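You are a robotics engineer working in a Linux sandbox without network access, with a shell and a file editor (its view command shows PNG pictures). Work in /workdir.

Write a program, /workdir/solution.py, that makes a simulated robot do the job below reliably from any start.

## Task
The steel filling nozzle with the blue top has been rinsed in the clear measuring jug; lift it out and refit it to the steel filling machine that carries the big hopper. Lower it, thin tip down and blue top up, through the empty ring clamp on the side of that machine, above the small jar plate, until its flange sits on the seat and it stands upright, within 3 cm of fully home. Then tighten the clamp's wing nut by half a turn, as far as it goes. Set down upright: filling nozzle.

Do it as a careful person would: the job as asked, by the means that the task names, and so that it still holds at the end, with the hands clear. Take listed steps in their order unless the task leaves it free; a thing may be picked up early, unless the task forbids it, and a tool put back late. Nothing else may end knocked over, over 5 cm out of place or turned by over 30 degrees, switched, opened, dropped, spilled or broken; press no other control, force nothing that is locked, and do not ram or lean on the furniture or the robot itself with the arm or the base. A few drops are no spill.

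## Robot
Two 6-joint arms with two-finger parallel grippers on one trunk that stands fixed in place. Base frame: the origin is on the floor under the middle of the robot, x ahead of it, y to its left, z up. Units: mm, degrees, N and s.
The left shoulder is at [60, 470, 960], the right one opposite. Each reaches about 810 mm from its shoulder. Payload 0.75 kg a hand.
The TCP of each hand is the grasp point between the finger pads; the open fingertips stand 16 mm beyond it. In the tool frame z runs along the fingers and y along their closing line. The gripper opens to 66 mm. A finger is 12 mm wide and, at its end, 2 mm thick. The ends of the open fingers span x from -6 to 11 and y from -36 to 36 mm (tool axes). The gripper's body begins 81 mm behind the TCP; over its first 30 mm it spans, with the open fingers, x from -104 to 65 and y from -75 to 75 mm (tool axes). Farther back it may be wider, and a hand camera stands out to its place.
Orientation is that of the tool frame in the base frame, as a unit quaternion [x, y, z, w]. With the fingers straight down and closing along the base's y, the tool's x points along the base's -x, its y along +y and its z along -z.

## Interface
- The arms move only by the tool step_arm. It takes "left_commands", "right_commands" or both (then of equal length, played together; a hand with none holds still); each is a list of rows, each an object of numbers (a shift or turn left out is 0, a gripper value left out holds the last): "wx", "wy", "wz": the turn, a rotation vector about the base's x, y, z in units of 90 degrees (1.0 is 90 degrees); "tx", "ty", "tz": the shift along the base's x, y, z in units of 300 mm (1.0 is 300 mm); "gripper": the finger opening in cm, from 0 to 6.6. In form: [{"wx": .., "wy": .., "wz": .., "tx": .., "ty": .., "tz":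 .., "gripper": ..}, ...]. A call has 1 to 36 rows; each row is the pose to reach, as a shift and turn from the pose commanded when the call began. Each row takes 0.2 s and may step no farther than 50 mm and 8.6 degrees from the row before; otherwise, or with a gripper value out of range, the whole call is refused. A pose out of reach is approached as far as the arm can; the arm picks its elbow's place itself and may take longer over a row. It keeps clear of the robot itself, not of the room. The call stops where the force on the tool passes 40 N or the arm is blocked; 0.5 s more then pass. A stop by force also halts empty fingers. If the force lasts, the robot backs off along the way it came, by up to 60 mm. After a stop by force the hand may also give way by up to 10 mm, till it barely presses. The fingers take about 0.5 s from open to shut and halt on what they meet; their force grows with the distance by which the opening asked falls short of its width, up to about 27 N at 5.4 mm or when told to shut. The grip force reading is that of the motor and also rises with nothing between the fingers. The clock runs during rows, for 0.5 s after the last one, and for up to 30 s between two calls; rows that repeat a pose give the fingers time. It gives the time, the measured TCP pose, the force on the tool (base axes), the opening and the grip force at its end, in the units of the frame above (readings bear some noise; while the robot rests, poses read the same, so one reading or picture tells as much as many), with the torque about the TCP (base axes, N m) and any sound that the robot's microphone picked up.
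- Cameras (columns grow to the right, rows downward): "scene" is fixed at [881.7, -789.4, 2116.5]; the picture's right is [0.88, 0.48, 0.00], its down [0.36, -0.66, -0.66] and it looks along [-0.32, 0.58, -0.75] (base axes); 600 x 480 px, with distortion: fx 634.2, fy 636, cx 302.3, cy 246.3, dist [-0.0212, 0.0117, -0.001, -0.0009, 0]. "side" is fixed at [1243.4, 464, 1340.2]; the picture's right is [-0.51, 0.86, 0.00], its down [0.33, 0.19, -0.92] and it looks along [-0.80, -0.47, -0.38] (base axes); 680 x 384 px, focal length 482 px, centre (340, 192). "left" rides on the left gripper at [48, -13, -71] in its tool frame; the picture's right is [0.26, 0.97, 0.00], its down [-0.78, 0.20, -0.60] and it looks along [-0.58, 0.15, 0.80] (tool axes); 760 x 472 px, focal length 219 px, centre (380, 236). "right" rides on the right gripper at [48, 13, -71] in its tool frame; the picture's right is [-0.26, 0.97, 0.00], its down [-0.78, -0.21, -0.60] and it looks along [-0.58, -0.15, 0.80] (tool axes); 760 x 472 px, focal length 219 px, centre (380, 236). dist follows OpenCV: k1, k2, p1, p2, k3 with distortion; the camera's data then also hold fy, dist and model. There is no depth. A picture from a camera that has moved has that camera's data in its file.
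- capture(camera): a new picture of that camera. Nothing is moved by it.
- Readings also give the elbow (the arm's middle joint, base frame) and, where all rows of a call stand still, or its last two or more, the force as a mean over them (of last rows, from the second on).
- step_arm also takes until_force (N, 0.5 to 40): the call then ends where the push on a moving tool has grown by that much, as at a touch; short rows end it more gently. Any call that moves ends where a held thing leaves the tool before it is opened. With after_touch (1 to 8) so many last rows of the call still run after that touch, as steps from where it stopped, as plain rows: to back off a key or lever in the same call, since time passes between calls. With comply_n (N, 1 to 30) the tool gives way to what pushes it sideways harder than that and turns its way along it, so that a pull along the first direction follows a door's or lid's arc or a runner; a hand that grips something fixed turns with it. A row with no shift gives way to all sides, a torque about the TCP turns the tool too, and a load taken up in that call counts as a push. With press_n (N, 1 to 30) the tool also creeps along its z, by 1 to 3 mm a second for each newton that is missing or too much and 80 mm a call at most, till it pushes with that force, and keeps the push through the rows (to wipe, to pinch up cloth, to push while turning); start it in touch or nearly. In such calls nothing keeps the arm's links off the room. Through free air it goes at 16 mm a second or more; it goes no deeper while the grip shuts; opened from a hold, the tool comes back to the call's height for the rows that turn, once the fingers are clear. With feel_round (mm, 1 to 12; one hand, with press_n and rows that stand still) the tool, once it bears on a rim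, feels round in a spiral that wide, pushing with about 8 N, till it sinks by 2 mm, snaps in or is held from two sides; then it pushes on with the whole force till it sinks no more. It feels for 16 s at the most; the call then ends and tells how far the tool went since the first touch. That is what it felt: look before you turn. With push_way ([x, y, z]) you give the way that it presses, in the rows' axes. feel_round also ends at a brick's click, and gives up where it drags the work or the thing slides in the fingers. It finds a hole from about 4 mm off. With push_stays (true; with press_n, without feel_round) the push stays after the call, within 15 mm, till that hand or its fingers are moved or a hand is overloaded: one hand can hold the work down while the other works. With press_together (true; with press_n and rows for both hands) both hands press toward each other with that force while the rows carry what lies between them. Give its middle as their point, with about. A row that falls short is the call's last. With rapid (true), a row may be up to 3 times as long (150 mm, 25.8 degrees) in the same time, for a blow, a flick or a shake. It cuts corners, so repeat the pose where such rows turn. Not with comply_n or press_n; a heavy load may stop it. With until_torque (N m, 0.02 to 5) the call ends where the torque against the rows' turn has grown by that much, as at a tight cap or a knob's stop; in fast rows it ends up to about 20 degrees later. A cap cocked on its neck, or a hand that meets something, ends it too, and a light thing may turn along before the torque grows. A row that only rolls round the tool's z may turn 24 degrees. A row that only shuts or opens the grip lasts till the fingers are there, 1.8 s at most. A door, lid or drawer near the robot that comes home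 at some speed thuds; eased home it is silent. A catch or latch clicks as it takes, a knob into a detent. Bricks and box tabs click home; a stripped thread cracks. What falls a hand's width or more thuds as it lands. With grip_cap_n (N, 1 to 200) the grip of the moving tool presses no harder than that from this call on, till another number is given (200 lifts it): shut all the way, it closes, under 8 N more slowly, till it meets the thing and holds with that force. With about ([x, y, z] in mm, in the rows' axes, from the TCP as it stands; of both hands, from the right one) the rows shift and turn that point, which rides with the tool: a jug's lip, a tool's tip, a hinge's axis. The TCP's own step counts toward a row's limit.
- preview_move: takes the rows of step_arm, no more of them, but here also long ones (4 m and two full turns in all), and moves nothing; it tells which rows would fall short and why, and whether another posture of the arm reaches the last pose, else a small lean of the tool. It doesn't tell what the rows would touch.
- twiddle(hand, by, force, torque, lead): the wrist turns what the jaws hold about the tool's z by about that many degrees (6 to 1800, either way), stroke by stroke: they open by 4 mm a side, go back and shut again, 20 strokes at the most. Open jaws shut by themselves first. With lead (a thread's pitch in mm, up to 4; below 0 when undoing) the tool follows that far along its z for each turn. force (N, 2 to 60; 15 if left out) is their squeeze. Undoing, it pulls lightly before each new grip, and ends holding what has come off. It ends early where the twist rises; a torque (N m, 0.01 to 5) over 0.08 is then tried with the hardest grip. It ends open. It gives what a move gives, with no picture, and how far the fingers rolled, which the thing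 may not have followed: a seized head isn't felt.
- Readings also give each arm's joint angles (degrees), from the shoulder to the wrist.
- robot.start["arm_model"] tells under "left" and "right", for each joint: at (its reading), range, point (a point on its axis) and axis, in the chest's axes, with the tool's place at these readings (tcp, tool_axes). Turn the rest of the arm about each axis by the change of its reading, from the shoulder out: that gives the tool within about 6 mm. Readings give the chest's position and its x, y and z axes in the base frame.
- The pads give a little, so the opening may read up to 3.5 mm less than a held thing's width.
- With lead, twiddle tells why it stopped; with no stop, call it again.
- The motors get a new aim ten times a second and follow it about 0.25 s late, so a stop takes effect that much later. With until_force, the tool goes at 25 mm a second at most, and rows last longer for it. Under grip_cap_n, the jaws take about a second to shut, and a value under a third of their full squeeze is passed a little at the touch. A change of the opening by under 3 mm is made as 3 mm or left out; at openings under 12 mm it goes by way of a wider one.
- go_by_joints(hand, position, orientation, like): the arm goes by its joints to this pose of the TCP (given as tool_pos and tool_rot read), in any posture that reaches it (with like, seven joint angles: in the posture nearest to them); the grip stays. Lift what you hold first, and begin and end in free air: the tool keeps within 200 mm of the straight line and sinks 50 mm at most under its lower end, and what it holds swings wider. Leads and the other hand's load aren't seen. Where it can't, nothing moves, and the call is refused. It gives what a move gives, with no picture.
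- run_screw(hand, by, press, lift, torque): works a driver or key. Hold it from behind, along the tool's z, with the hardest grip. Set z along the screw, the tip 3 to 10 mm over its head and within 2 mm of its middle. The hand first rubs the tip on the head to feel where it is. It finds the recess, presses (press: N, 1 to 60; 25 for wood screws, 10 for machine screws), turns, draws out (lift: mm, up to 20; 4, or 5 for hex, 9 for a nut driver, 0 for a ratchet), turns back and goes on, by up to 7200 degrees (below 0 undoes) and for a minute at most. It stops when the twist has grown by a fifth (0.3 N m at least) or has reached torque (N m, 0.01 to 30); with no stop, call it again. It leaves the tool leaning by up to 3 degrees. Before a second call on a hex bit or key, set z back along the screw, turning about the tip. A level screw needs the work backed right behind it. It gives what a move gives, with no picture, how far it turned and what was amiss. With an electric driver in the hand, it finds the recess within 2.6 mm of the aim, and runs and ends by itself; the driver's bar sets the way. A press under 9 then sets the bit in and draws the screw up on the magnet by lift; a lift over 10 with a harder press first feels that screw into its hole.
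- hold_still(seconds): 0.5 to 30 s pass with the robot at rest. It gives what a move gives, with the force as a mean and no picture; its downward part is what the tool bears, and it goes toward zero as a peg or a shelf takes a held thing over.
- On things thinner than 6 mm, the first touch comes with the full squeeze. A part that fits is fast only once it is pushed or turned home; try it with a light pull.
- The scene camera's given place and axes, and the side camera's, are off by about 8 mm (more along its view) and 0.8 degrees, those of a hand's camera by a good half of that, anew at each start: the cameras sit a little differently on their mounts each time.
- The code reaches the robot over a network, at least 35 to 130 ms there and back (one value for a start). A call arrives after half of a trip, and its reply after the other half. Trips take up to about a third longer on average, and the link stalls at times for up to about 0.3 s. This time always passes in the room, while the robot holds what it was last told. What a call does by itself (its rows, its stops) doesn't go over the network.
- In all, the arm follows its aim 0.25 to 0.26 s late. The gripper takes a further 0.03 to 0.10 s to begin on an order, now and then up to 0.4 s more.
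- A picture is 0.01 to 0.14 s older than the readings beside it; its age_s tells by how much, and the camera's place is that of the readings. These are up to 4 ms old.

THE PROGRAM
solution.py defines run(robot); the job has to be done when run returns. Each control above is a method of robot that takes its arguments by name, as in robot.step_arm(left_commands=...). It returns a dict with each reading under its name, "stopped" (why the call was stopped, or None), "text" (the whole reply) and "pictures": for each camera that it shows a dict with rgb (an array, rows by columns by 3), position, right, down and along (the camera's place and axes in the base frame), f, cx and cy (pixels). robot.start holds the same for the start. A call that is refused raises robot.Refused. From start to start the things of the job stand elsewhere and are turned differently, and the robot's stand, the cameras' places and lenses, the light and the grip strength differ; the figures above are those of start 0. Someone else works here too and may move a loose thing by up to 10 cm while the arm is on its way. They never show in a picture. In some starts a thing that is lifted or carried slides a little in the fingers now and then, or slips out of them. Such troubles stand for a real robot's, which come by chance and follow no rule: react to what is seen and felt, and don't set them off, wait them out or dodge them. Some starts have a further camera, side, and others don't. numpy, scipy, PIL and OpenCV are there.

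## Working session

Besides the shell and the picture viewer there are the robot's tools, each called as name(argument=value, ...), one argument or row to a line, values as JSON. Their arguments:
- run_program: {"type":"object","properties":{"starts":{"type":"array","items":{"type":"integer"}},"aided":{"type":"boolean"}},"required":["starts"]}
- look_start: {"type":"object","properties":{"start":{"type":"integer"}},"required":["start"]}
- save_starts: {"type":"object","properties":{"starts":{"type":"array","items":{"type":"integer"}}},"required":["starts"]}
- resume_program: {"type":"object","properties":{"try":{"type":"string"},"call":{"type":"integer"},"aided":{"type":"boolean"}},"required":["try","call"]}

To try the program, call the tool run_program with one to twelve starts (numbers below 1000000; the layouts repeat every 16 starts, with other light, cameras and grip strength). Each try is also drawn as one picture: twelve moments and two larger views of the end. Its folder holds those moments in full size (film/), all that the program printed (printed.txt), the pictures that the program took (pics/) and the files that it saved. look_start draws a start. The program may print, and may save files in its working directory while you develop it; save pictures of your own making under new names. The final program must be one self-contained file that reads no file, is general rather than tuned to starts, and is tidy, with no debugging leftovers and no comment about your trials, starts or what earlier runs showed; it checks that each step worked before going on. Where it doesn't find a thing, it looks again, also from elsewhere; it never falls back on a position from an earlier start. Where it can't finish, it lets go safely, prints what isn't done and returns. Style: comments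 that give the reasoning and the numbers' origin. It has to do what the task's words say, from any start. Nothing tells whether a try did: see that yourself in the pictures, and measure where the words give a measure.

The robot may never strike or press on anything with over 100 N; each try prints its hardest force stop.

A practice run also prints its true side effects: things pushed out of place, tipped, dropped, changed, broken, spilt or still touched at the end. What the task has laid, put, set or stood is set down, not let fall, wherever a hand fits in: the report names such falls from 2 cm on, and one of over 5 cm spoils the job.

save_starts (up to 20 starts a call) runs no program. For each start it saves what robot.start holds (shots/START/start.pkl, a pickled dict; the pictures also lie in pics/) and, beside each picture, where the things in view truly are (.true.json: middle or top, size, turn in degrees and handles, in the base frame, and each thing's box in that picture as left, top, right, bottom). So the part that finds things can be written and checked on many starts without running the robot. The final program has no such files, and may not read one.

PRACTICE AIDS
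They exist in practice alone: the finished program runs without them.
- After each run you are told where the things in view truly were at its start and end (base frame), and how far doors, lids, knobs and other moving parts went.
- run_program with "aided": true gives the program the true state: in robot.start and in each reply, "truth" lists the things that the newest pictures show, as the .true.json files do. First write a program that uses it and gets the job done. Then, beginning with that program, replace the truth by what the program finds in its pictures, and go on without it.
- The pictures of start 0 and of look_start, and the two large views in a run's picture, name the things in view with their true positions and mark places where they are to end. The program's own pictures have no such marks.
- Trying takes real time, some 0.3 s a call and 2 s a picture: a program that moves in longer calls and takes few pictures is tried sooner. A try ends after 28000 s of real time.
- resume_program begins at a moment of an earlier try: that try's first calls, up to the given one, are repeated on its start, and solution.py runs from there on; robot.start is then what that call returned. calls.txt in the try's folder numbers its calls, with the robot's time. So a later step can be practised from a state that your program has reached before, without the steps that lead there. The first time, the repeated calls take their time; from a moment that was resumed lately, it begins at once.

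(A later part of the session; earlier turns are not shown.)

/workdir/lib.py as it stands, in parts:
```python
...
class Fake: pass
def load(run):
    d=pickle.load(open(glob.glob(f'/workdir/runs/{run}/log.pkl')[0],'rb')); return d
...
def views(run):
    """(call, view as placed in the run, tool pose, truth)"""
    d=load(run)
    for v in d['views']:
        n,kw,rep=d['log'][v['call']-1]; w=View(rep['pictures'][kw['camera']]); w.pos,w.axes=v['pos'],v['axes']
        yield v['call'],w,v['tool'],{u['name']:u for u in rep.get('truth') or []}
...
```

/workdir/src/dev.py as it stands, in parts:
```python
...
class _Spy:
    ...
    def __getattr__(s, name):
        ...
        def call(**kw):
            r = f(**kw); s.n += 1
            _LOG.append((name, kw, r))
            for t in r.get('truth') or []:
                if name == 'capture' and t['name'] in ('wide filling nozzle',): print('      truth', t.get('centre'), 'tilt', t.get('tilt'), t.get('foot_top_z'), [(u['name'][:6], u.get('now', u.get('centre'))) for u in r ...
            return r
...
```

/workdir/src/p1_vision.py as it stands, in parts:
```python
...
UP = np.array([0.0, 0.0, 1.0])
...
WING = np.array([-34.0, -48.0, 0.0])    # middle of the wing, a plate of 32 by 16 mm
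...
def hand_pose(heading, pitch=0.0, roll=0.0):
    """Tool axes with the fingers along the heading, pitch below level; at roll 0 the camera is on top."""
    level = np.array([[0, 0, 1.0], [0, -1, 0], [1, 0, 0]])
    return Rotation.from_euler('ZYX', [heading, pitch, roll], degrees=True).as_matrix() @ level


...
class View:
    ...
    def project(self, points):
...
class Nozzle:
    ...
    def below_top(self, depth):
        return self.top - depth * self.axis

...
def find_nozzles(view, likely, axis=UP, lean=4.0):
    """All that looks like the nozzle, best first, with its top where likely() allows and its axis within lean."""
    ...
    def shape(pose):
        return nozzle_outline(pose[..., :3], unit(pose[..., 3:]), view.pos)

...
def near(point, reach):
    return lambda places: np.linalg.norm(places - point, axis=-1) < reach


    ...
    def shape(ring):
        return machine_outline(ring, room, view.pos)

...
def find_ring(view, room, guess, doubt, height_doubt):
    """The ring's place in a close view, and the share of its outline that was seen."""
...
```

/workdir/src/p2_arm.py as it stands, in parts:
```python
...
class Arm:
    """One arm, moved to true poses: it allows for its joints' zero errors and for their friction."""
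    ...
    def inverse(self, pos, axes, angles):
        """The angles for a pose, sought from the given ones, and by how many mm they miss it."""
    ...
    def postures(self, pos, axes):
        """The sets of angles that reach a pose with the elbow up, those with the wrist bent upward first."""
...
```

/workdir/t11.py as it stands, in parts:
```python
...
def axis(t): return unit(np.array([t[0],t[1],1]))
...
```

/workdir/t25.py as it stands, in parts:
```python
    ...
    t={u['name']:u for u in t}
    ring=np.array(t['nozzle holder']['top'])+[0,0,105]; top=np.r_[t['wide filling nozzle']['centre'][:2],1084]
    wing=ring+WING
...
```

View /workdir/runs/014_start11/film.png

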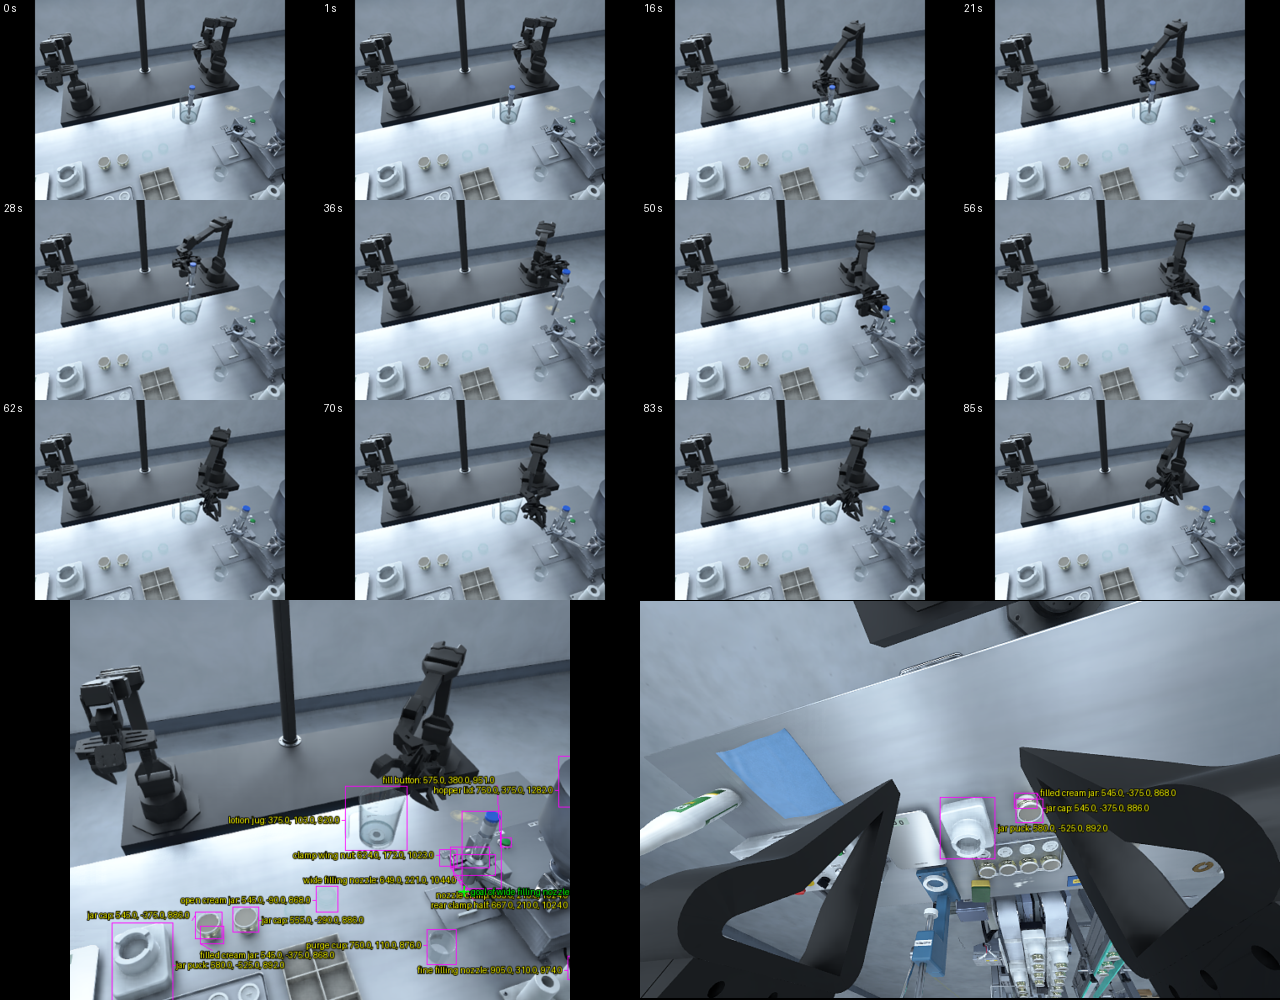

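```bash
cd /workdir && cat > t26.py <<'E'
from lib import *
import json
np.set_printoptions(precision=0)
for s in (0,1,2,3,4,5,14):
    r=Fake(); r.start=pickle.load(open(f'shots/{s}/start.pkl','rb'))
    t=json.load(open(glob.glob(f'shots/{s}/pics/*scene*.true.json')[0])); t=t if isinstance(t,list) else t.get('things',t)
    t={u['name']:u for u in t}
    ring=np.array(t['nozzle holder']['top'])+[0,0,105]; wing=ring+WING
    a=Arm(r,'right' if s in (4,14,15) else 'left',np.eye(3))
    print(s,ring)
    for pitch in (0,10):
      for roll in (90,-90):
        ax=hand_pose(0,pitch,roll); P=a.postures(wing-11*ax[:,2],ax)
        print('   ',pitch,roll,P,[a.inverse(wing-60*ax[:,2]+[0,0,50],ax,p)[0] for p in P[:1]])
E
python3 t26.py; grep -n "" runs/014_start11/printed.txt | tail -50 | cut -c1-220
```

```text
0 [ 750.  320. 1023.]
    0 90 [array([ 24.,  36.,  83.,  43., -37.,  54.]), array([  24.,   36.,   83., -137.,   37., -126.])] [array([ 27.,  24.,  93.,  48., -37.,  49.])]
    0 -90 [array([  24.,   36.,   83.,   43.,  -37., -127.]), array([  24.,   36.,   83., -137.,   37.,   53.])] [array([  27.,   24.,   93.,   48.,  -37., -131.])]
    10 90 [array([ 24.,  33.,  80.,  64., -26.,  33.]), array([  24.,   33.,   80., -116.,   26., -147.])] [array([ 26.,  21.,  88.,  73., -27.,  24.])]
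    10 -90 [array([  24.,   33.,   80.,   64.,  -26., -147.]), array([  24.,   33.,   80., -116.,   26.,   33.])] [array([  26.,   21.,   88.,   73.,  -27., -157.])]
1 [ 700.  170. 1023.]
    0 90 [array([ 41.,  43.,  69.,  67., -46.,  32.]), array([  41.,   43.,   69., -113.,   46., -148.])] [array([ 45.,  32.,  79.,  70., -49.,  29.])]
    0 -90 [array([  41.,   43.,   69.,   67.,  -46., -148.]), array([  41.,   43.,   69., -113.,   46.,   32.])] [array([  45.,   32.,   79.,   70.,  -49., -151.])]
    10 90 [array([ 41.,  41.,  66.,  86., -40.,  14.]), array([  41.,   41.,   66.,  -94.,   40., -166.])] [array([ 45.,  30.,  74.,  90., -44.,   9.])]
    10 -90 [array([  41.,   41.,   66.,   86.,  -41., -166.]), array([ 41.,  41.,  66., -94.,  41.,  14.])] [array([  45.,   30.,   74.,   90.,  -44., -171.])]
2 [ 700.  370. 1023.]
    0 90 [array([ 21.,  26., 102.,  32., -42.,  65.]), array([  21.,   26.,  102., -148.,   42., -115.])] [array([ 23.,  13., 110.,  38., -40.,  59.])]
    0 -90 [array([  21.,   26.,  102.,   32.,  -42., -115.]), array([  21.,   26.,  102., -148.,   42.,   65.])] [array([  23.,   13.,  110.,   38.,  -40., -121.])]
    10 90 [array([ 20.,  22.,  99.,  46., -28.,  51.]), array([  20.,   22.,   99., -134.,   28., -129.])] [array([ 23.,  10., 106.,  59., -26.,  38.])]
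    10 -90 [array([  20.,   22.,   99.,   46.,  -29., -129.]), array([  20.,   22.,   99., -134.,   28.,   51.])] [array([  23.,   10.,  106.,   59.,  -27., -142.])]
3 [ 650.  120. 1023.]
    0 90 [array([ 49.,  43.,  69.,  72., -53.,  29.]), array([  49.,   43.,   69., -108.,   53., -151.])] [array([ 53.,  33.,  77.,  75., -56.,  25.])]
    0 -90 [array([  49.,   43.,   69.,   72.,  -53., -152.]), array([  49.,   43.,   69., -108.,   53.,   28.])] [array([  53.,   33.,   77.,   76.,  -56., -155.])]
    10 90 [array([ 49.,  41.,  66.,  88., -48.,  14.]), array([  49.,   41.,   66.,  -92.,   48., -166.])] [array([ 53.,  31.,  72.,  93., -52.,   9.])]
    10 -90 [array([  49.,   41.,   66.,   88.,  -48., -166.]), array([ 49.,  41.,  66., -92.,  48.,  14.])] [array([  53.,   31.,   72.,   93.,  -52., -171.])]
4 [ 650.  -80. 1023.]
    0 90 [array([  45.,   36.,   83.,   64.,  -52., -142.]), array([  45.,   36.,   83., -116.,   52.,   38.])] [array([  49.,   26.,   90.,   69.,  -54., -147.])]
    0 -90 [array([ 45.,  36.,  83.,  64., -52.,  38.]), array([  45.,   36.,   83., -116.,   52., -142.])] [array([ 49.,  26.,  91.,  69., -54.,  33.])]
    10 90 [array([  44.,   33.,   81.,   80.,  -45., -157.]), array([  44.,   33.,   81., -100.,   44.,   23.])] [array([  49.,   23.,   86.,   87.,  -48., -164.])]
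    10 -90 [array([ 44.,  33.,  81.,  80., -44.,  23.]), array([  44.,   33.,   81., -100.,   44., -157.])] [array([ 49.,  23.,  86.,  87., -48.,  16.])]
5 [ 650.  220. 1023.]
    0 90 [array([ 41.,  31.,  92.,  58., -51.,  45.]), array([  41.,   31.,   92., -122.,   51., -135.])] [array([ 45.,  20.,  99.,  64., -52.,  39.])]
    0 -90 [array([  41.,   31.,   92.,   58.,  -51., -135.]), array([  41.,   31.,   92., -122.,   51.,   45.])] [array([  45.,   20.,   99.,   64.,  -52., -141.])]
    10 90 [array([ 41.,  28.,  90.,  73., -42.,  30.]), array([  41.,   28.,   90., -107.,   42., -150.])] [array([ 45.,  17.,  95.,  82., -44.,  21.])]
    10 -90 [array([  41.,   28.,   90.,   73.,  -42., -150.]), array([  41.,   28.,   90., -107.,   42.,   30.])] [array([  45.,   17.,   95.,   82.,  -45., -159.])]
14 [ 650. -480. 1023.]
    0 90 [array([-10.,  15., 119., -13., -45., -81.]), array([-10.,  15., 119., 167.,  45.,  99.])] [array([-11.,   1., 127., -17., -40., -76.])]
    0 -90 [array([-10.,  15., 119., -14., -45., 100.]), array([-10.,  15., 119., 166.,  45., -80.])] [array([-11.,   1., 127., -18., -40., 104.])]
    10 90 [array([ -9.,  11., 117., -19., -29., -75.]), array([ -9.,  11., 117., 161.,  29., 105.])] [array([-11.,  -3., 122., -31., -21., -63.])]
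    10 -90 [array([ -9.,  11., 117., -20., -29., 106.]), array([ -9.,  11., 117., 160.,  29., -74.])] [array([-11.,  -3., 122., -31., -21., 117.])]
55:      truth [650.0, 218.0, 1172.0] tilt 1 [1056.0, 1288.0] [('clamp ', 180.0), ('nozzle', 0.0)]
56:  #28 look derr [-0. -0. -0.  0.  0. -0. -0.  0.  0.]
57:     nozzles [('[ 648.3  221.2 1287.7]', '[-0.  -0.5]', 0.74)]
58:     ring [ 648.   224.2 1025.2] vs guess [0.7 1.3 1.2] 0.71
59:  #29 t41 go [ 647.4  224.6 1225.1] err [ 1.7 -1.  -4.9] [-0.   0.5  0.1] dq [ 0.   0.4 -0.1  0.2 -0.1  0. ] --+-++ F[ 23 -17   1] w23.9/33
60:      truth [650.0, 218.0, 1147.0] tilt 1 [1031.0, 1264.0] [('clamp ', 180.0), ('nozzle', 0.0), ('lotion', [375.0, 103.0, 920.0])]
61:  #30 look derr [ 0. -0. -0.  0.  0.  0. -0.  0.  0.]
62:     nozzles [('[ 649.4  221.9 1263.8]', '[0.4 0. ]', 0.71)]
63:     ring [ 648.7  224.1 1023.8] vs guess [ 0.7 -0.1 -1.4] 0.68
64:  #31 t44 go [ 648.1  224.5 1183.7] err [ 0.4  1.1 -1. ] [-0.4  0.1  0.2] dq [-0.1  0.1  0.1  0.  -0.2  0.4] -++--+ F[ 3 -2  3] w23.9/33
65:      truth [650.0, 220.0, 1110.0] tilt 0 [994.0, 1226.0] [('clamp ', 180.0), ('nozzle', 0.0), ('lotion', [375.0, 103.0, 920.0])]
66:  #32 look derr [ 0.   0.   0.  -0.   0.1  0.   0.1 -0.  -0. ]
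67:     nozzles [('[ 648.6  223.8 1225.1]', '[0.2 0.3]', 0.73)]
68:  #33 t46 go [ 648.2  224.4 1151.7] err [0.3 0.3 0.1] [-0.5  0.3 -0. ] dq [-0.1 -0.  -0.2  0.7  0.3 -0.1] -++--+ F[3 0 3] w23.9/33
69:      truth [650.0, 219.0, 1080.0] tilt 0 [963.0, 1196.0] [('clamp ', 180.0), ('nozzle', 0.0), ('lotion', [375.0, 103.0, 920.0])]
70:  #34 look derr [ 0.  0.  0. -0.  0. -0.  0. -0. -0.]
71:     nozzles [('[ 648.3  222.9 1194.9]', '[0.2 0.5]', 0.72)]
72:  #35 t48 go [ 648.1  224.4 1123.7] err [ 0.6  0.8 -1.6] [-0.3  0.3  0.3] dq [-0.   0.1 -0.1  0.6 -0.1 -0.2] -++--+ F[3 0 3] w23.9/33
73:      truth [650.0, 221.0, 1050.0] tilt 0 [934.0, 1166.0] [('clamp ', 180.0), ('nozzle', 0.0), ('lotion', [375.0, 103.0, 920.0])]
74:  #36 look derr [ 0.1  0.   0.  -0.   0.1  0.1  0.  -0.  -0. ]
75:     nozzles [('[ 648.4  222.8 1164.9]', '[0.4 0.4]', 0.72)]
76:  #37 t50 go [ 648.2  224.4 1107.7] err [-1.   0.2  8.2] [-0.5 -0.7 -0. ] dq [ 0.  -0.5 -0.3 -0.  -0.   0. ] -++--+ F[ 3 -2  8] w23.9/33
77:      truth [649.0, 221.0, 1045.0] tilt 0 [928.0, 1161.0] [('clamp ', 180.0), ('nozzle', 0.1), ('lotion', [375.0, 103.0, 920.0])]
78:  #38 look derr [ 0. -0. -0. -0. -0. -0. -0. -0.  0.]
79:     nozzles [('[ 646.5  223.1 1159.4]', '[-0.3  0.4]', 0.72)]
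80:  #39 fingers (40,) [ 646.8  224.2 1114.2] F[ 2 -2  6] w40.0/0
81:  #40 fingers (66,) [ 646.6  225.  1112.9] F[-1  1  4] w66.0/0
82:  #41 t56 go [ 556.6  225.  1112.9] err [0.7 1.1 0.8] [-0.4  0.   0.3] dq [-0.1  0.  -0.2  0.3 -0.   0.1] +-++-+ F[ 15 -11  -2] w66.0/0
83:      truth [649.0, 221.0, 1044.0] tilt 0 [928.0, 1160.0] [('clamp ', 180.0), ('nozzle', 0.1), ('lotion', [375.0, 103.0, 920.0])]
84:  #42 look derr [ 0.   0.   0.  -0.   0.1  0.   0.  -0.  -0. ]
85:     nozzles [('[ 647.8  221.9 1159.4]', '[0.2 0.1]', 0.79)]
86:  #43 swing left [ 47.5  10.9  98.3  85.6 -46.7  17.1] [ 526.   177.5 1100.9] F[-10  12  -2] w66.0/0
87:  #44 fingers (36,) [ 526.2  177.3 1101.2] F[-6 10 -1] w36.0/0
88:  #45 t62 go [ 555.6  176.1 1034.2] err [-1.4 -0.2 -2.9] [0.1 0.4 0. ] dq [ 0.1  0.   0.3  0.3  0.  -0. ] -++--+ F[-2  0  5] w36.0/0
89:  #46 t64 go [ 583.2  176.2 1029.3] err [-0.4 -0.1 -2. ] [ 0.3 -0.  -0.3] dq [-0.   0.1  0.3 -0.6  0.   0.4] -+--+- F[-14   9   1] w36.0/0
90:  #47 t65 go [ 603.9  176.2 1025.7] err [ 0.1 -0.5 -0.9] [-0.1  0.1 -0. ] dq [ 0.   0.1 -0.   0.   0.1  0.1] -+-++- F[-13  10   0] w36.0/0
91:  #48 fingers (0,) [ 604.6  175.5 1026. ] F[-14  10   2] w9.9/33
92:  #49 t70 go [ 605.9  176.1 1025.4] err [-1.4 -2.1  0.9] [-0.2  0.2  0.1] dq [ 0.3 -0.1 -0.2  0.8 -0.1 -0.4] -+-++- F[-25  14   2] w8.7/33
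93:  #50 t73 go [ 605.9  176.1 1025.4] err [-2.2 -2.4  0.1] [-0.8  0.   0. ] dq [ 0.4 -0.1  0.1  0.2 -0.2  0.7] -++-+- F[-7 -3  7] w6.2/33
94:  #51 t77 go [ 605.9  176.1 1025.4] err [-2.5 -2.8 -0.7] [-0.8  0.5  0.1] dq [ 0.4 -0.1 -0.   1.  -0.   0.1] -+--+- F[-27  13   0] w7.1/33
95:  #52 t78 go [ 605.9  176.1 1025.4] err [-2.6 -2.9 -1.3] [-3.9  0.4  0.8] dq [ 0.5  0.  -0.1  1.1 -0.3  3.3] -+--+- F[-26  12   0] w8.1/33
96:  #53 t80 go [ 605.9  176.1 1025.4] err [-3.  -1.6 -1.3] [-3.4  0.7  0.7] dq [ 0.4 -0.2  0.2  1.3 -0.1  2.5] --+-+- F[ 4 -9 -8] w10.2/33
97:  #54 fingers (40,) [ 602.3  174.4 1023.3] F[-4  4 -2] w40.3/0
98:  #55 t83 go [ 555.7  176.1 1034.2] err [1.5 0.2 0.9] [-2.9  1.3  0.2] dq [-0.3 -0.4 -0.6  2.   1.5  0.8] +-+--+ F[ 15 -12  -3] w40.3/0
99:  #56 t85 go [ 526.1  176.1 1109.4] err [-0.9 -0.8 -0.2] [-2.6  1.6  0.7] dq [ 0.1 -0.1 -0.9  3.2  0.2 -0.2] +--+-- F[ 1  1 -9] w40.3/0
100:      truth [649.0, 221.0, 1044.0] tilt 0 [928.0, 1160.0] [('clamp ', -0.0), ('nozzle', -0.0), ('lotion', [375.0, 103.0, 920.0])]
101:  #57 look derr [ 0.3  0.   0.  -0.1  0.1  0.   0.3 -0.  -0. ]
102:     nozzles [('[ 648.8  219.5 1159.8]', '[1.5 0.1]', 0.72)]
103:Done.
104:calls 57 real 95 s
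```

```bash
cd /workdir && for s in 1 3 4 14; do echo == $s; awk '/go \[/ && $0 ~ /1[12][0-9][0-9]\.[0-9]?\] err/ || /ring|truth/' runs/014_start$s/printed.txt | cut -c1-170 | sed -n '22,48p'; done
```

```text
== 1
      truth [698.0, 175.0, 1177.0] tilt 0 [1061.0, 1293.0] [('clamp ', 180.0), ('nozzle', 0.0)]
     ring [ 706.2  177.9 1028.5] vs guess [1.4 0.6 1.5] 0.75
  #32 t44 go [ 706.   178.2 1230.4] err [ 0.8  0.8 -0.8] [0.  0.4 0.3] dq [-0.   0.2 -0.5  0.7 -0.6 -0.6] +-+-++ F[ 16 -13  -4] w23.6/33
      truth [699.0, 173.0, 1155.0] tilt 0 [1039.0, 1271.0] [('clamp ', 180.0), ('nozzle', 0.0), ('lotion', [469.0, -45.0, 920.0])]
     ring [ 706.2  178.7 1028.1] vs guess [-0.   0.8 -0.4] 0.70
  #34 t47 go [ 705.8  179.  1190.1] err [-0.6 -0.8 -0.2] [-0.1  0.2  0. ] dq [ 0.1 -0.  -0.   1.1 -0.2 -0.9] +-+-++ F[ 19 -11  -9] w23.6/33
      truth [698.0, 171.0, 1115.0] tilt 0 [999.0, 1231.0] [('clamp ', 180.0), ('nozzle', 0.0), ('lotion', [469.0, -45.0, 920.0])]
      truth [699.0, 171.0, 1079.0] tilt 0 [963.0, 1195.0] [('clamp ', 180.0), ('nozzle', 0.0), ('lotion', [469.0, -45.0, 920.0])]
      truth [699.0, 171.0, 1050.0] tilt 0 [934.0, 1166.0] [('clamp ', 180.0), ('nozzle', 0.0), ('lotion', [469.0, -45.0, 920.0])]
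  #40 t54 go [ 706.1  179.  1114.1] err [-1.2 -1.1  6.4] [-0.4 -0.7 -0.1] dq [ 0.1 -0.3 -0.2 -1.  -0.3  1. ] +++--+ F[ 8 -2  4] w23.6/33
      truth [698.0, 171.0, 1045.0] tilt 1 [928.0, 1161.0] [('clamp ', 180.0), ('nozzle', 0.2), ('lotion', [469.0, -45.0, 920.0])]
  #44 t59 go [ 618.4  202.5 1120.8] err [-0.4 -0.1 -0.1] [-0.   0.1 -0.1] dq [-0.  -0.1  0.1 -0.3  0.1  0.3] +-+--+ F[17 -9 -1] w65.6/0
      truth [699.0, 170.0, 1044.0] tilt 0 [928.0, 1160.0] [('clamp ', 180.0), ('nozzle', 0.4), ('lotion', [469.0, -45.0, 920.0])]
== 3
      truth [646.0, 122.0, 1174.0] tilt 0 [1057.0, 1290.0] [('clamp ', 180.0), ('nozzle', 0.0)]
     ring [ 641.6  122.7 1022.9] vs guess [2.4 0.4 0.2] 0.70
  #30 t45 go [ 641.2  123.8 1225.9] err [ 2.3 -0.3 -4.8] [-0.1  0.7  0.2] dq [-0.1  0.5 -0.3  1.1 -0.2 -0.7] -++-++ F[ 5 -6  3] w24.7/27
      truth [648.0, 120.0, 1146.0] tilt 1 [1029.0, 1262.0] [('clamp ', 180.0), ('nozzle', 0.0)]
     ring [ 642.4  123.7 1027.1] vs guess [0.8 1.  4.2] 0.68
      truth [643.0, 123.0, 1136.0] tilt 2 [1019.0, 1253.0] [('clamp ', 180.0), ('nozzle', 0.0)]
  #34 t50 go [ 642.1  124.7 1251.9] err [-0.7  3.5  2.8] [ 0.2 -0.2  0.4] dq [-0.1 -0.5  0.4 -0.5 -0.2  0.2] -+-+-- F[-20  18 -12] w24.7/26
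      truth [647.0, 121.0, 1178.0] tilt 0 [1062.0, 1294.0] [('clamp ', 180.0), ('nozzle', 0.0)]
     ring [ 642.   123.5 1027.5] vs guess [-0.4 -0.2  0.4] 0.71
  #37 t54 go [ 641.7  124.4 1230.5] err [ 1.9 -0.3 -5.3] [0.2 0.4 0.3] dq [-0.   0.4 -0.  -0.1 -0.3  0.1] --+-++ F[ 24 -20   0] w24.7/27
      truth [648.0, 121.0, 1149.0] tilt 0 [1033.0, 1265.0] [('clamp ', 180.0), ('nozzle', 0.0)]
     ring [ 641.8  123.6 1027.9] vs guess [-0.2  0.2  0.5] 0.69
  #39 t56 go [ 641.7  124.6 1190.9] err [-4.7  3.  21.1] [-0.9 -1.6 -0.3] dq [-0.1 -1.4 -0.5  0.1  0.4 -0.3] --+-++ F[ 16 -11   3] w24.5/27
      truth [643.0, 123.0, 1136.0] tilt 1 [1019.0, 1252.0] [('clamp ', 180.0), ('nozzle', 0.0)]
  #41 t59 go [ 641.7  124.5 1252.8] err [ 0.6  0.1 -1.4] [ 0.   0.2 -0.1] dq [-0.1  0.   0.1  0.3  0.1 -0.2] -+-+-- F[-22  17 -11] w24.5/27
      truth [648.0, 122.0, 1176.0] tilt 0 [1060.0, 1292.0] [('clamp ', 180.0), ('nozzle', 0.0)]
     ring [ 642.2  122.8 1025.8] vs guess [ 0.4 -0.8 -2.1] 0.70
  #43 t61 go [ 642.1  123.7 1228.8] err [-0.1 -1.  -3.4] [-0.   0.2 -0.2] dq [ 0.   0.   0.5 -0.8  0.2  1. ] +-+-++ F[ 23 -19   0] w24.5/27
      truth [647.0, 119.0, 1150.0] tilt 0 [1034.0, 1266.0] [('clamp ', 180.0), ('nozzle', 0.0)]
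     ring [ 642.5  122.8 1026.7] vs guess [0.3 0.  0.9] 0.66
  #45 t63 go [ 642.4  123.7 1189.7] err [-3.1  0.8 20.5] [-1.1 -1.9 -0.2] dq [ 0.1 -0.8 -1.2 -0.7  0.1  0.5] -++--+ F[ 14 -10  13] w24.5/27
      truth [644.0, 120.0, 1136.0] tilt 1 [1019.0, 1252.0] [('clamp ', 180.0), ('nozzle', 0.0)]
  #47 t66 go [ 642.7  123.6 1251.5] err [ 0.4 -0.2  0.8] [ 0.1 -0.   0.2] dq [ 0.1  0.2 -0.5  0.4 -0.4 -0.6] -+-+-- F[-21  17 -11] w24.5/27
      truth [648.0, 120.0, 1177.0] tilt 0 [1061.0, 1293.0] [('clamp ', 180.0), ('nozzle', 0.0)]
     ring [ 642.5  123.9 1026.5] vs guess [ 0.   1.1 -0.3] 0.65
  #49 t68 go [ 642.8  124.7 1229.2] err [-0.  -0.3  2.5] [-0.2 -0.2 -0.1] dq [-0.   0.1 -0.4  0.1  0.1 -0.1] --+-++ F[ 23 -19   0] w24.5/27
      truth [647.0, 120.0, 1156.0] tilt 0 [1040.0, 1272.0] [('clamp ', 180.0), ('nozzle', 0.0)]
== 4
  #29 t43 go [ 660.3  -85.3 1240.6] err [ 3.4 -2.6 -5.4] [-0.2  0.8 -0.7] dq [-0.2  0.5 -0.3 -0.3 -0.8  0.5] --+-++ F[28 25  6] w23.3/25
  #30 t45 go [ 660.2  -85.3 1240.6] err [ 0.9 -1.3 -2.2] [-0.7  0.2  0. ] dq [-0.2 -0.1  0.2  0.7 -0.2 -1.2] +-+++- F[19 18  1] w23.3/25
  #31 t46 go [ 660.3  -85.3 1240.6] err [ 0.7 -0.2 -2.3] [-0.   0.   0.1] dq [-0.1 -0.1  0.7 -0.1  0.6  0.2] ++--++ F[4 2 2] w23.3/24
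      truth [651.0, -80.0, 1153.0] tilt 0 [1036.0, 1269.0] [('clamp ', 180.0), ('nozzle', 0.0), ('lotion', [375.0, -213.0, 920.0])]
     ring [ 657.2  -85.7 1027.9] vs guess [-0.4  0.1  0.5] 0.56
  #33 t49 go [ 659.8  -85.2 1201.1] err [-0.7  1.6 -1.3] [0.1 0.1 0.1] dq [ 0.1  0.   0.1 -0.1  0.1  0.3] +-+-++ F[20 21 -4] w23.3/25
      truth [649.0, -78.0, 1114.0] tilt 0 [998.0, 1230.0] [('clamp ', 180.0), ('nozzle', 0.0), ('lotion', [375.0, -213.0, 920.0])]
  #35 t51 go [ 659.7  -85.2 1169.2] err [ 0.8 -0.6  0.2] [ 0.2 -0.1  0. ] dq [-0.1  0.1  0.  -1.1  0.2  1.2] --+-++ F[ 17  16 -10] w23.3/26
      truth [650.0, -80.0, 1083.0] tilt 0 [967.0, 1200.0] [('clamp ', 180.0), ('nozzle', 0.0), ('lotion', [375.0, -213.0, 920.0])]
  #37 t54 go [ 659.7  -85.1 1141.2] err [-0.5 -0.8  3.2] [ 0.4 -0.2  0.1] dq [-0.1 -0.3  0.1 -1.1  0.1  1.4] --+--+ F[13 10 -8] w23.3/25
      truth [649.0, -82.0, 1060.0] tilt 1 [943.0, 1176.0] [('clamp ', 180.0), ('nozzle', 0.0), ('lotion', [375.0, -213.0, 920.0])]
  #39 t56 go [ 659.7  -85.1 1125.2] err [-0.3  0.1  4.1] [ 0.1 -0.2  0.4] dq [-0.1 -0.2 -0.2 -0.1  0.5  0. ] -++--+ F[2 1 2] w23.3/25
      truth [650.0, -82.0, 1044.0] tilt 0 [928.0, 1161.0] [('clamp ', 180.0), ('nozzle', 0.0), ('lotion', [375.0, -213.0, 920.0])]
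  #43 t62 go [ 576.7 -120.9 1129.9] err [-1.1  0.2  1.4] [0.1 0.  0.2] dq [ 0.  -0.3  0.1 -0.2  0.3  0.2] +-+--+ F[16 11  0] w65.9/0
      truth [650.0, -82.0, 1044.0] tilt 0 [928.0, 1160.0] [('clamp ', 180.0), ('nozzle', 0.3), ('lotion', [375.0, -213.0, 920.0])]
== 14
     ring [ 645.  -478.8 1028. ] vs guess [ 0.3 -2.3 -1.4] 0.69
  #29 t42 go [ 649.3 -476.5 1229.3] err [-0.2  0.3  1.4] [-0.  -0.2  0.1] dq [-0.  -0.  -0.1  0.  -0.1 -0. ] --++-- F[18 -2  1] w23.1/30
      truth [649.0, -480.0, 1157.0] tilt 0 [1041.0, 1273.0] [('clamp ', 180.0), ('nozzle', 0.0), ('lotion', [375.0, -637.0, 920.0])]
     ring [ 645.  -478.7 1026.2] vs guess [-0.   0.1 -1.8] 0.63
  #31 t45 go [ 648.8 -476.5 1187.9] err [ 0.5 -0.4 -0.6] [-0.3 -0.  -0.2] dq [ 0.   0.1 -0.   0.2  0.2 -0.5] -+++-- F[2 0 4] w23.1/30
      truth [649.0, -481.0, 1113.0] tilt 0 [997.0, 1229.0] [('clamp ', 180.0), ('nozzle', 0.0), ('lotion', [375.0, -637.0, 920.0])]
  #33 t48 go [ 649.2 -476.3 1155.5] err [ 0.5 -0.8 -0.2] [-0.2  0.  -0.2] dq [-0.   0.1 -0.1 -0.   0.2 -0.1] -+++-- F[3 0 4] w22.6/30
      truth [648.0, -482.0, 1080.0] tilt 1 [964.0, 1197.0] [('clamp ', 180.0), ('nozzle', 0.0), ('lotion', [375.0, -637.0, 920.0])]
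  #35 t50 go [ 651.7 -475.7 1128.7] err [-0.6 -0.3  1. ] [ 0.2 -0.  -0.1] dq [-0.  -0.2  0.1  0.2  0.1  0.1] -+++-- F[ 4 -1  3] w22.6/30
      truth [649.0, -481.0, 1055.0] tilt 0 [939.0, 1172.0] [('clamp ', 180.0), ('nozzle', 0.0), ('lotion', [375.0, -637.0, 920.0])]
  #37 t52 go [ 651.7 -475.7 1112.6] err [-0.1  0.5  5.7] [ 0.1 -0.5 -0.1] dq [ 0.1 -0.3 -0.3  0.   0.2  0.2] -+++-- F[4 1 6] w22.6/30
      truth [649.0, -481.0, 1045.0] tilt 1 [928.0, 1161.0] [('clamp ', 180.0), ('nozzle', -0.0), ('lotion', [375.0, -637.0, 920.0])]
  #41 t57 go [ 563.7 -496.2 1115.7] err [ 0.   0.5 -0.6] [-0.5  0.4  0.2] dq [-0.  -0.1 -0.2 -1.   0.4  0.5] --+--- F[17 -2  0] w65.7/0
      truth [649.0, -481.0, 1044.0] tilt 0 [928.0, 1160.0] [('clamp ', 180.0), ('nozzle', 0.0), ('lotion', [375.0, -637.0, 920.0])]
```

```bash
cd /workdir && ls runs/014_start3 runs/014_start1 | tr '\n' ' '; cat > t27.py <<'E'
from lib import *
T=[]
for run,calls in (('014_start3',None),('014_start11',(28,30,32))):
    for c,v,tool,t in views(run):
        n=t.get('wide filling nozzle'); 
        if n and 1010<n['foot_top_z'][0]<1065 and n['centre'][0]>600 or calls and c in calls:
            print(run,c,n)
            p=v.project(np.array([650,120 if '3' in run[-1] else 220,1023.]))
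            x,y=p.astype(int); im=v.rgb[max(0,y-70):y+50,x-80:x+80,::-1].astype(np.uint8)
            im=cv2.copyMakeBorder(im,0,120-im.shape[0],0,0,cv2.BORDER_CONSTANT)
            im=cv2.resize(im,None,fx=3,fy=3,interpolation=cv2.INTER_CUBIC); cv2.putText(im,f'{run} {c}',(5,15),0,.5,(0,255,255)); T.append(im)
T=T[:3]+T[-3:]
cv2.imwrite('v/a.png',np.vstack([np.hstack(T[:3]),np.hstack(T[3:])]))
E
python3 t27.py | cut -c1-200
```

```text
runs/014_start1: calls.txt film film.png fit_003.jpg fit_005.jpg fit_007.jpg fit_011.jpg fit_014.jpg fit_016.jpg fit_018.jpg fit_020.jpg fit_022.jpg fit_024.jpg fit_026.jpg fit_028.jpg fit_031.jpg fit_033.jpg fit_035.jpg fit_037.jpg fit_039.jpg fit_041.jpg fit_045.jpg log.pkl pics printed.txt solution.py  runs/014_start3: calls.txt film film.png fit_003.jpg fit_005.jpg fit_007.jpg fit_010.jpg fit_013.jpg fit_015.jpg fit_017.jpg fit_019.jpg fit_021.jpg fit_023.jpg fit_025.jpg fit_027.jpg fit_029.jpg fit_031.jpg fit_033.jpg fit_036.jpg fit_038.jpg fit_040.jpg fit_042.jpg fit_044.jpg fit_046.jpg fit_048.jpg fit_050.jpg fit_052.jpg log.pkl pics printed.txt solution.py 014_start3 29 {'name': 'wide filling nozzle', 'centre': [646.0, 122.0, 1174.0], 'size': [50.0, 50.0, 232.0], 'yaw': -93.0, 'tilt': 0, 'foot_top_z': [1057.0, 1290.0]}
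014_start3 31 {'name': 'wide filling nozzle', 'centre': [648.0, 120.0, 1146.0], 'size': [50.0, 50.0, 232.0], 'yaw': -93.0, 'tilt': 1, 'foot_top_z': [1029.0, 1262.0]}
014_start3 33 {'name': 'wide filling nozzle', 'centre': [643.0, 123.0, 1136.0], 'size': [50.0, 50.0, 232.0], 'yaw': -94.0, 'tilt': 2, 'foot_top_z': [1019.0, 1253.0]}
014_start3 36 {'name': 'wide filling nozzle', 'centre': [647.0, 121.0, 1178.0], 'size': [50.0, 50.0, 232.0], 'yaw': -93.0, 'tilt': 0, 'foot_top_z': [1062.0, 1294.0]}
014_start3 38 {'name': 'wide filling nozzle', 'centre': [648.0, 121.0, 1149.0], 'size': [50.0, 50.0, 232.0], 'yaw': -93.0, 'tilt': 0, 'foot_top_z': [1033.0, 1265.0]}
014_start3 40 {'name': 'wide filling nozzle', 'centre': [643.0, 123.0, 1136.0], 'size': [50.0, 50.0, 232.0], 'yaw': -94.0, 'tilt': 1, 'foot_top_z': [1019.0, 1252.0]}
014_start3 42 {'name': 'wide filling nozzle', 'centre': [648.0, 122.0, 1176.0], 'size': [50.0, 50.0, 232.0], 'yaw': -93.0, 'tilt': 0, 'foot_top_z': [1060.0, 1292.0]}
014_start3 44 {'name': 'wide filling nozzle', 'centre': [647.0, 119.0, 1150.0], 'size': [50.0, 50.0, 232.0], 'yaw': -94.0, 'tilt': 0, 'foot_top_z': [1034.0, 1266.0]}
014_start3 46 {'name': 'wide filling nozzle', 'centre': [644.0, 120.0, 1136.0], 'size': [50.0, 50.0, 232.0], 'yaw': -94.0, 'tilt': 1, 'foot_top_z': [1019.0, 1252.0]}
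014_start3 48 {'name': 'wide filling nozzle', 'centre': [648.0, 120.0, 1177.0], 'size': [50.0, 50.0, 232.0], 'yaw': -94.0, 'tilt': 0, 'foot_top_z': [1061.0, 1293.0]}
014_start3 50 {'name': 'wide filling nozzle', 'centre': [647.0, 120.0, 1156.0], 'size': [50.0, 50.0, 232.0], 'yaw': -94.0, 'tilt': 0, 'foot_top_z': [1040.0, 1272.0]}
014_start3 52 {'name': 'wide filling nozzle', 'centre': [644.0, 122.0, 1136.0], 'size': [50.0, 50.0, 232.0], 'yaw': -94.0, 'tilt': 1, 'foot_top_z': [1019.0, 1252.0]}
014_start11 28 {'name': 'wide filling nozzle', 'centre': [650.0, 218.0, 1172.0], 'size': [50.0, 50.0, 232.0], 'yaw': -86.0, 'tilt': 1, 'foot_top_z': [1056.0, 1288.0]}
014_start11 30 {'name': 'wide filling nozzle', 'centre': [650.0, 218.0, 1147.0], 'size': [50.0, 50.0, 232.0], 'yaw': -86.0, 'tilt': 1, 'foot_top_z': [1031.0, 1264.0]}
014_start11 32 {'name': 'wide filling nozzle', 'centre': [650.0, 220.0, 1110.0], 'size': [50.0, 50.0, 232.0], 'yaw': -86.0, 'tilt': 0, 'foot_top_z': [994.0, 1226.0]}
```

View /workdir/v/a.png

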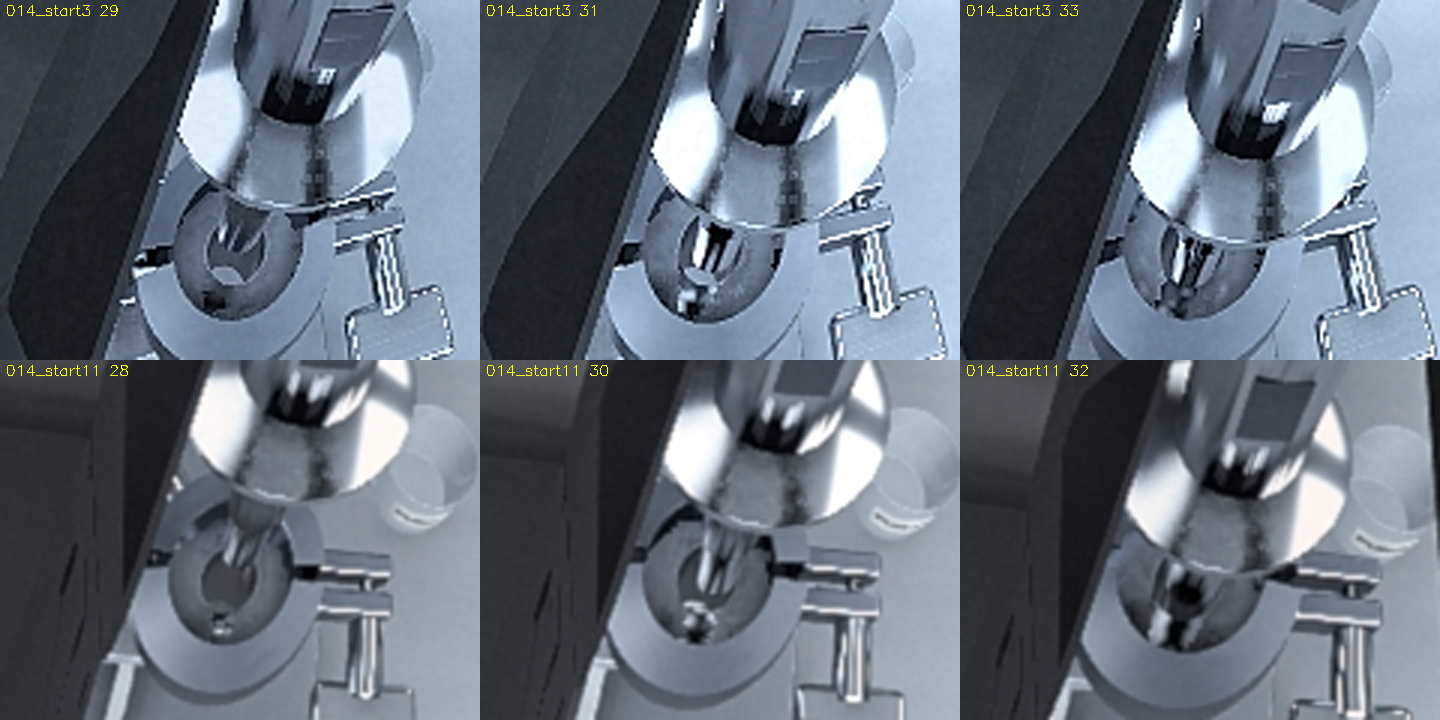

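View /workdir/runs/014_start3/fit_031.jpg

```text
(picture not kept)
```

```bash
cd /workdir && cat > t28.py <<'E'
from lib import *
RINGS={0:(750,320),1:(700,170),3:(650,120),4:(650,-80),11:(650,220),14:(650,-480)}
D=[]
for run in sorted(glob.glob('runs/014*')):
    run=run[5:]; s=int(run.split('start')[1])
    if s not in RINGS: continue
    ring0=np.r_[RINGS[s],1023.]
    for c,v,tool,t in views(run):
        n=t.get('wide filling nozzle')
        if not n or np.hypot(*(np.array(n['centre'])-ring0)[:2])>15 or n['foot_top_z'][0]<985: continue
        N=find_nozzles(v,near(tool[0]+42*UP,60),UP,5)
        if not N: continue
        N=N[0]; cen=N.below_top(116); off=cen-np.r_[n['centre'][:2],np.mean(n['foot_top_z'])]
        guess=ring0+off
        r,seen=find_ring(v,np.eye(3),guess,12,30)
        r2,seen2=find_ring(v,np.eye(3),guess,12,0.3)
        print(run,c,'foot',n['foot_top_z'][0]-1023,'off',off,'axis',np.degrees(N.axis[:2]),n['tilt'],'ring err',r-guess,'%.2f'%seen,'fixed z',r2-guess,'%.2f'%seen2)
        D.append((run,c,v,guess,N))
pickle.dump([(run,c,v.pos,v.axes,g,N.top,N.axis) for run,c,v,g,N in D],open('D.pkl','wb'))
E
python3 t28.py
```

```text
014_start1 31 foot 38.0 off [7.5 7.2 0.5] axis [-0.3 -0.3] 0 ring err [-1.3  0.8  5.5] 0.76 fixed z [-0.3  0.4  0. ] 0.73
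014_start1 33 foot 16.0 off [7.3 7.7 0.1] axis [ 0.4 -0. ] 0 ring err [-1.1  1.   4.7] 0.69 fixed z [-0.2  0.7  0. ] 0.64
014_start1 35 foot -24.0 off [ 6.8  8.  -0.2] axis [0.1 0.1] 0 ring err [-0.9  0.5  4.4] 0.68 fixed z [-0.2 -0.1  0. ] 0.64
014_start11 28 foot 33.0 off [-1.7  4.1 -0.3] axis [-0.  -0.5] 1 ring err [-0.4  0.1  3.2] 0.71 fixed z [0.1 0.1 0. ] 0.71
014_start11 30 foot 8.0 off [-1.5  3.8  0.3] axis [0.4 0. ] 1 ring err [0.3 0.3 0.1] 0.68 fixed z [0.3 0.3 0. ] 0.68
014_start11 32 foot -29.0 off [-1.7  3.1 -0.9] axis [0.2 0.3] 0 ring err [ 0.5  0.5 -1.3] 0.60 fixed z [0.2 0.5 0. ] 0.60
014_start14 28 foot 41.0 off [-3.8  1.6  0.9] axis [-0.  -0.3] 0 ring err [-1.2 -0.3  3.7] 0.69 fixed z [-0.7 -0.1  0. ] 0.66
014_start14 30 foot 18.0 off [-3.5  1.8  1.2] axis [0.  0.2] 0 ring err [-1.2 -0.2 -0.7] 0.65 fixed z [-1.3 -0.3 -0. ] 0.64
014_start14 32 foot -26.0 off [-2.9  2.6  0.9] axis [-0.2  0.1] 0 ring err [-1.2 -0.8  1.2] 0.61 fixed z [-1.  -0.7  0. ] 0.62
014_start3 29 foot 34.0 off [-7.5  2.6 -1.9] axis [-0.2 -0.3] 0 ring err [-0.8  0.   1. ] 0.71 fixed z [-0.7 -0.   0. ] 0.70
014_start3 31 foot 6.0 off [-6.3  3.7 -0.1] axis [0.5 0.1] 1 ring err [-0.7 -0.3  0.1] 0.64 fixed z [-0.8 -0.4  0. ] 0.64
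014_start3 33 foot -4.0 off [-5.8  2.9 -1.5] axis [-1.3  1.3] 2 ring err [-0.7  0.5  0.9] 0.60 fixed z [-0.5  0.4  0. ] 0.60
014_start3 36 foot 39.0 off [-6.5  3.2 -0.9] axis [-0.2  0.2] 0 ring err [-1.5  0.2  5.3] 0.71 fixed z [-0.7 -0.   0. ] 0.71
014_start3 38 foot 10.0 off [-7.   2.7 -0.3] axis [ 0.4 -0.2] 0 ring err [-1.2  0.9  5.2] 0.69 fixed z [-0.6  0.4  0. ] 0.66
014_start3 40 foot -4.0 off [-6.8  1.1 -1.9] axis [-1.1  0.8] 1 ring err [-1.4  1.2  4. ] 0.64 fixed z [-0.7  0.8  0. ] 0.62
014_start3 42 foot 37.0 off [-7.3  2.4 -1.2] axis [0. 0.] 0 ring err [-0.1  0.2  0.6] 0.72 fixed z [-0.   0.1  0. ] 0.72
014_start3 44 foot 11.0 off [-6.9  2.6 -1. ] axis [0.2 0.1] 0 ring err [ 0.6 -0.5 -4.3] 0.68 fixed z [ 0.1 -0.1 -0. ] 0.67
014_start3 46 foot -4.0 off [-6.1  2.5 -1.6] axis [-0.5  1.2] 1 ring err [-0.7  0.2 -0.4] 0.65 fixed z [-0.8  0.3 -0. ] 0.64
014_start3 48 foot 38.0 off [-6.8  3.5 -1.5] axis [-0.2 -0.1] 0 ring err [-0.1  0.3  1.7] 0.66 fixed z [0.1 0.2 0. ] 0.65
014_start3 50 foot 17.0 off [-6.   3.2 -0.9] axis [-0.1  0.2] 0 ring err [-1.3  0.1  4.9] 0.72 fixed z [-0.5 -0.2  0. ] 0.69
014_start3 52 foot -4.0 off [-5.5  3.4 -2.2] axis [-0.8  0.6] 1 ring err [-1.1  0.3  1.2] 0.63 fixed z [-1.   0.1  0. ] 0.63
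014_start4 28 foot 35.0 off [ 8.9 -5.1  1.9] axis [0.1 0.6] 0 ring err [-1.3 -0.7  2.8] 0.57 fixed z [-1.  -0.6  0. ] 0.56
014_start4 32 foot 13.0 off [ 7.9 -5.2  2.4] axis [-0.  0.] 0 ring err [-0.7 -0.6  2.9] 0.56 fixed z [-0.4 -0.3  0. ] 0.54
014_start4 34 foot -25.0 off [ 8.  -4.8  1.1] axis [ 0.2 -0. ] 0 ring err [-0.6 -0.7  2.6] 0.49 fixed z [-0.2 -0.6  0. ] 0.49
```

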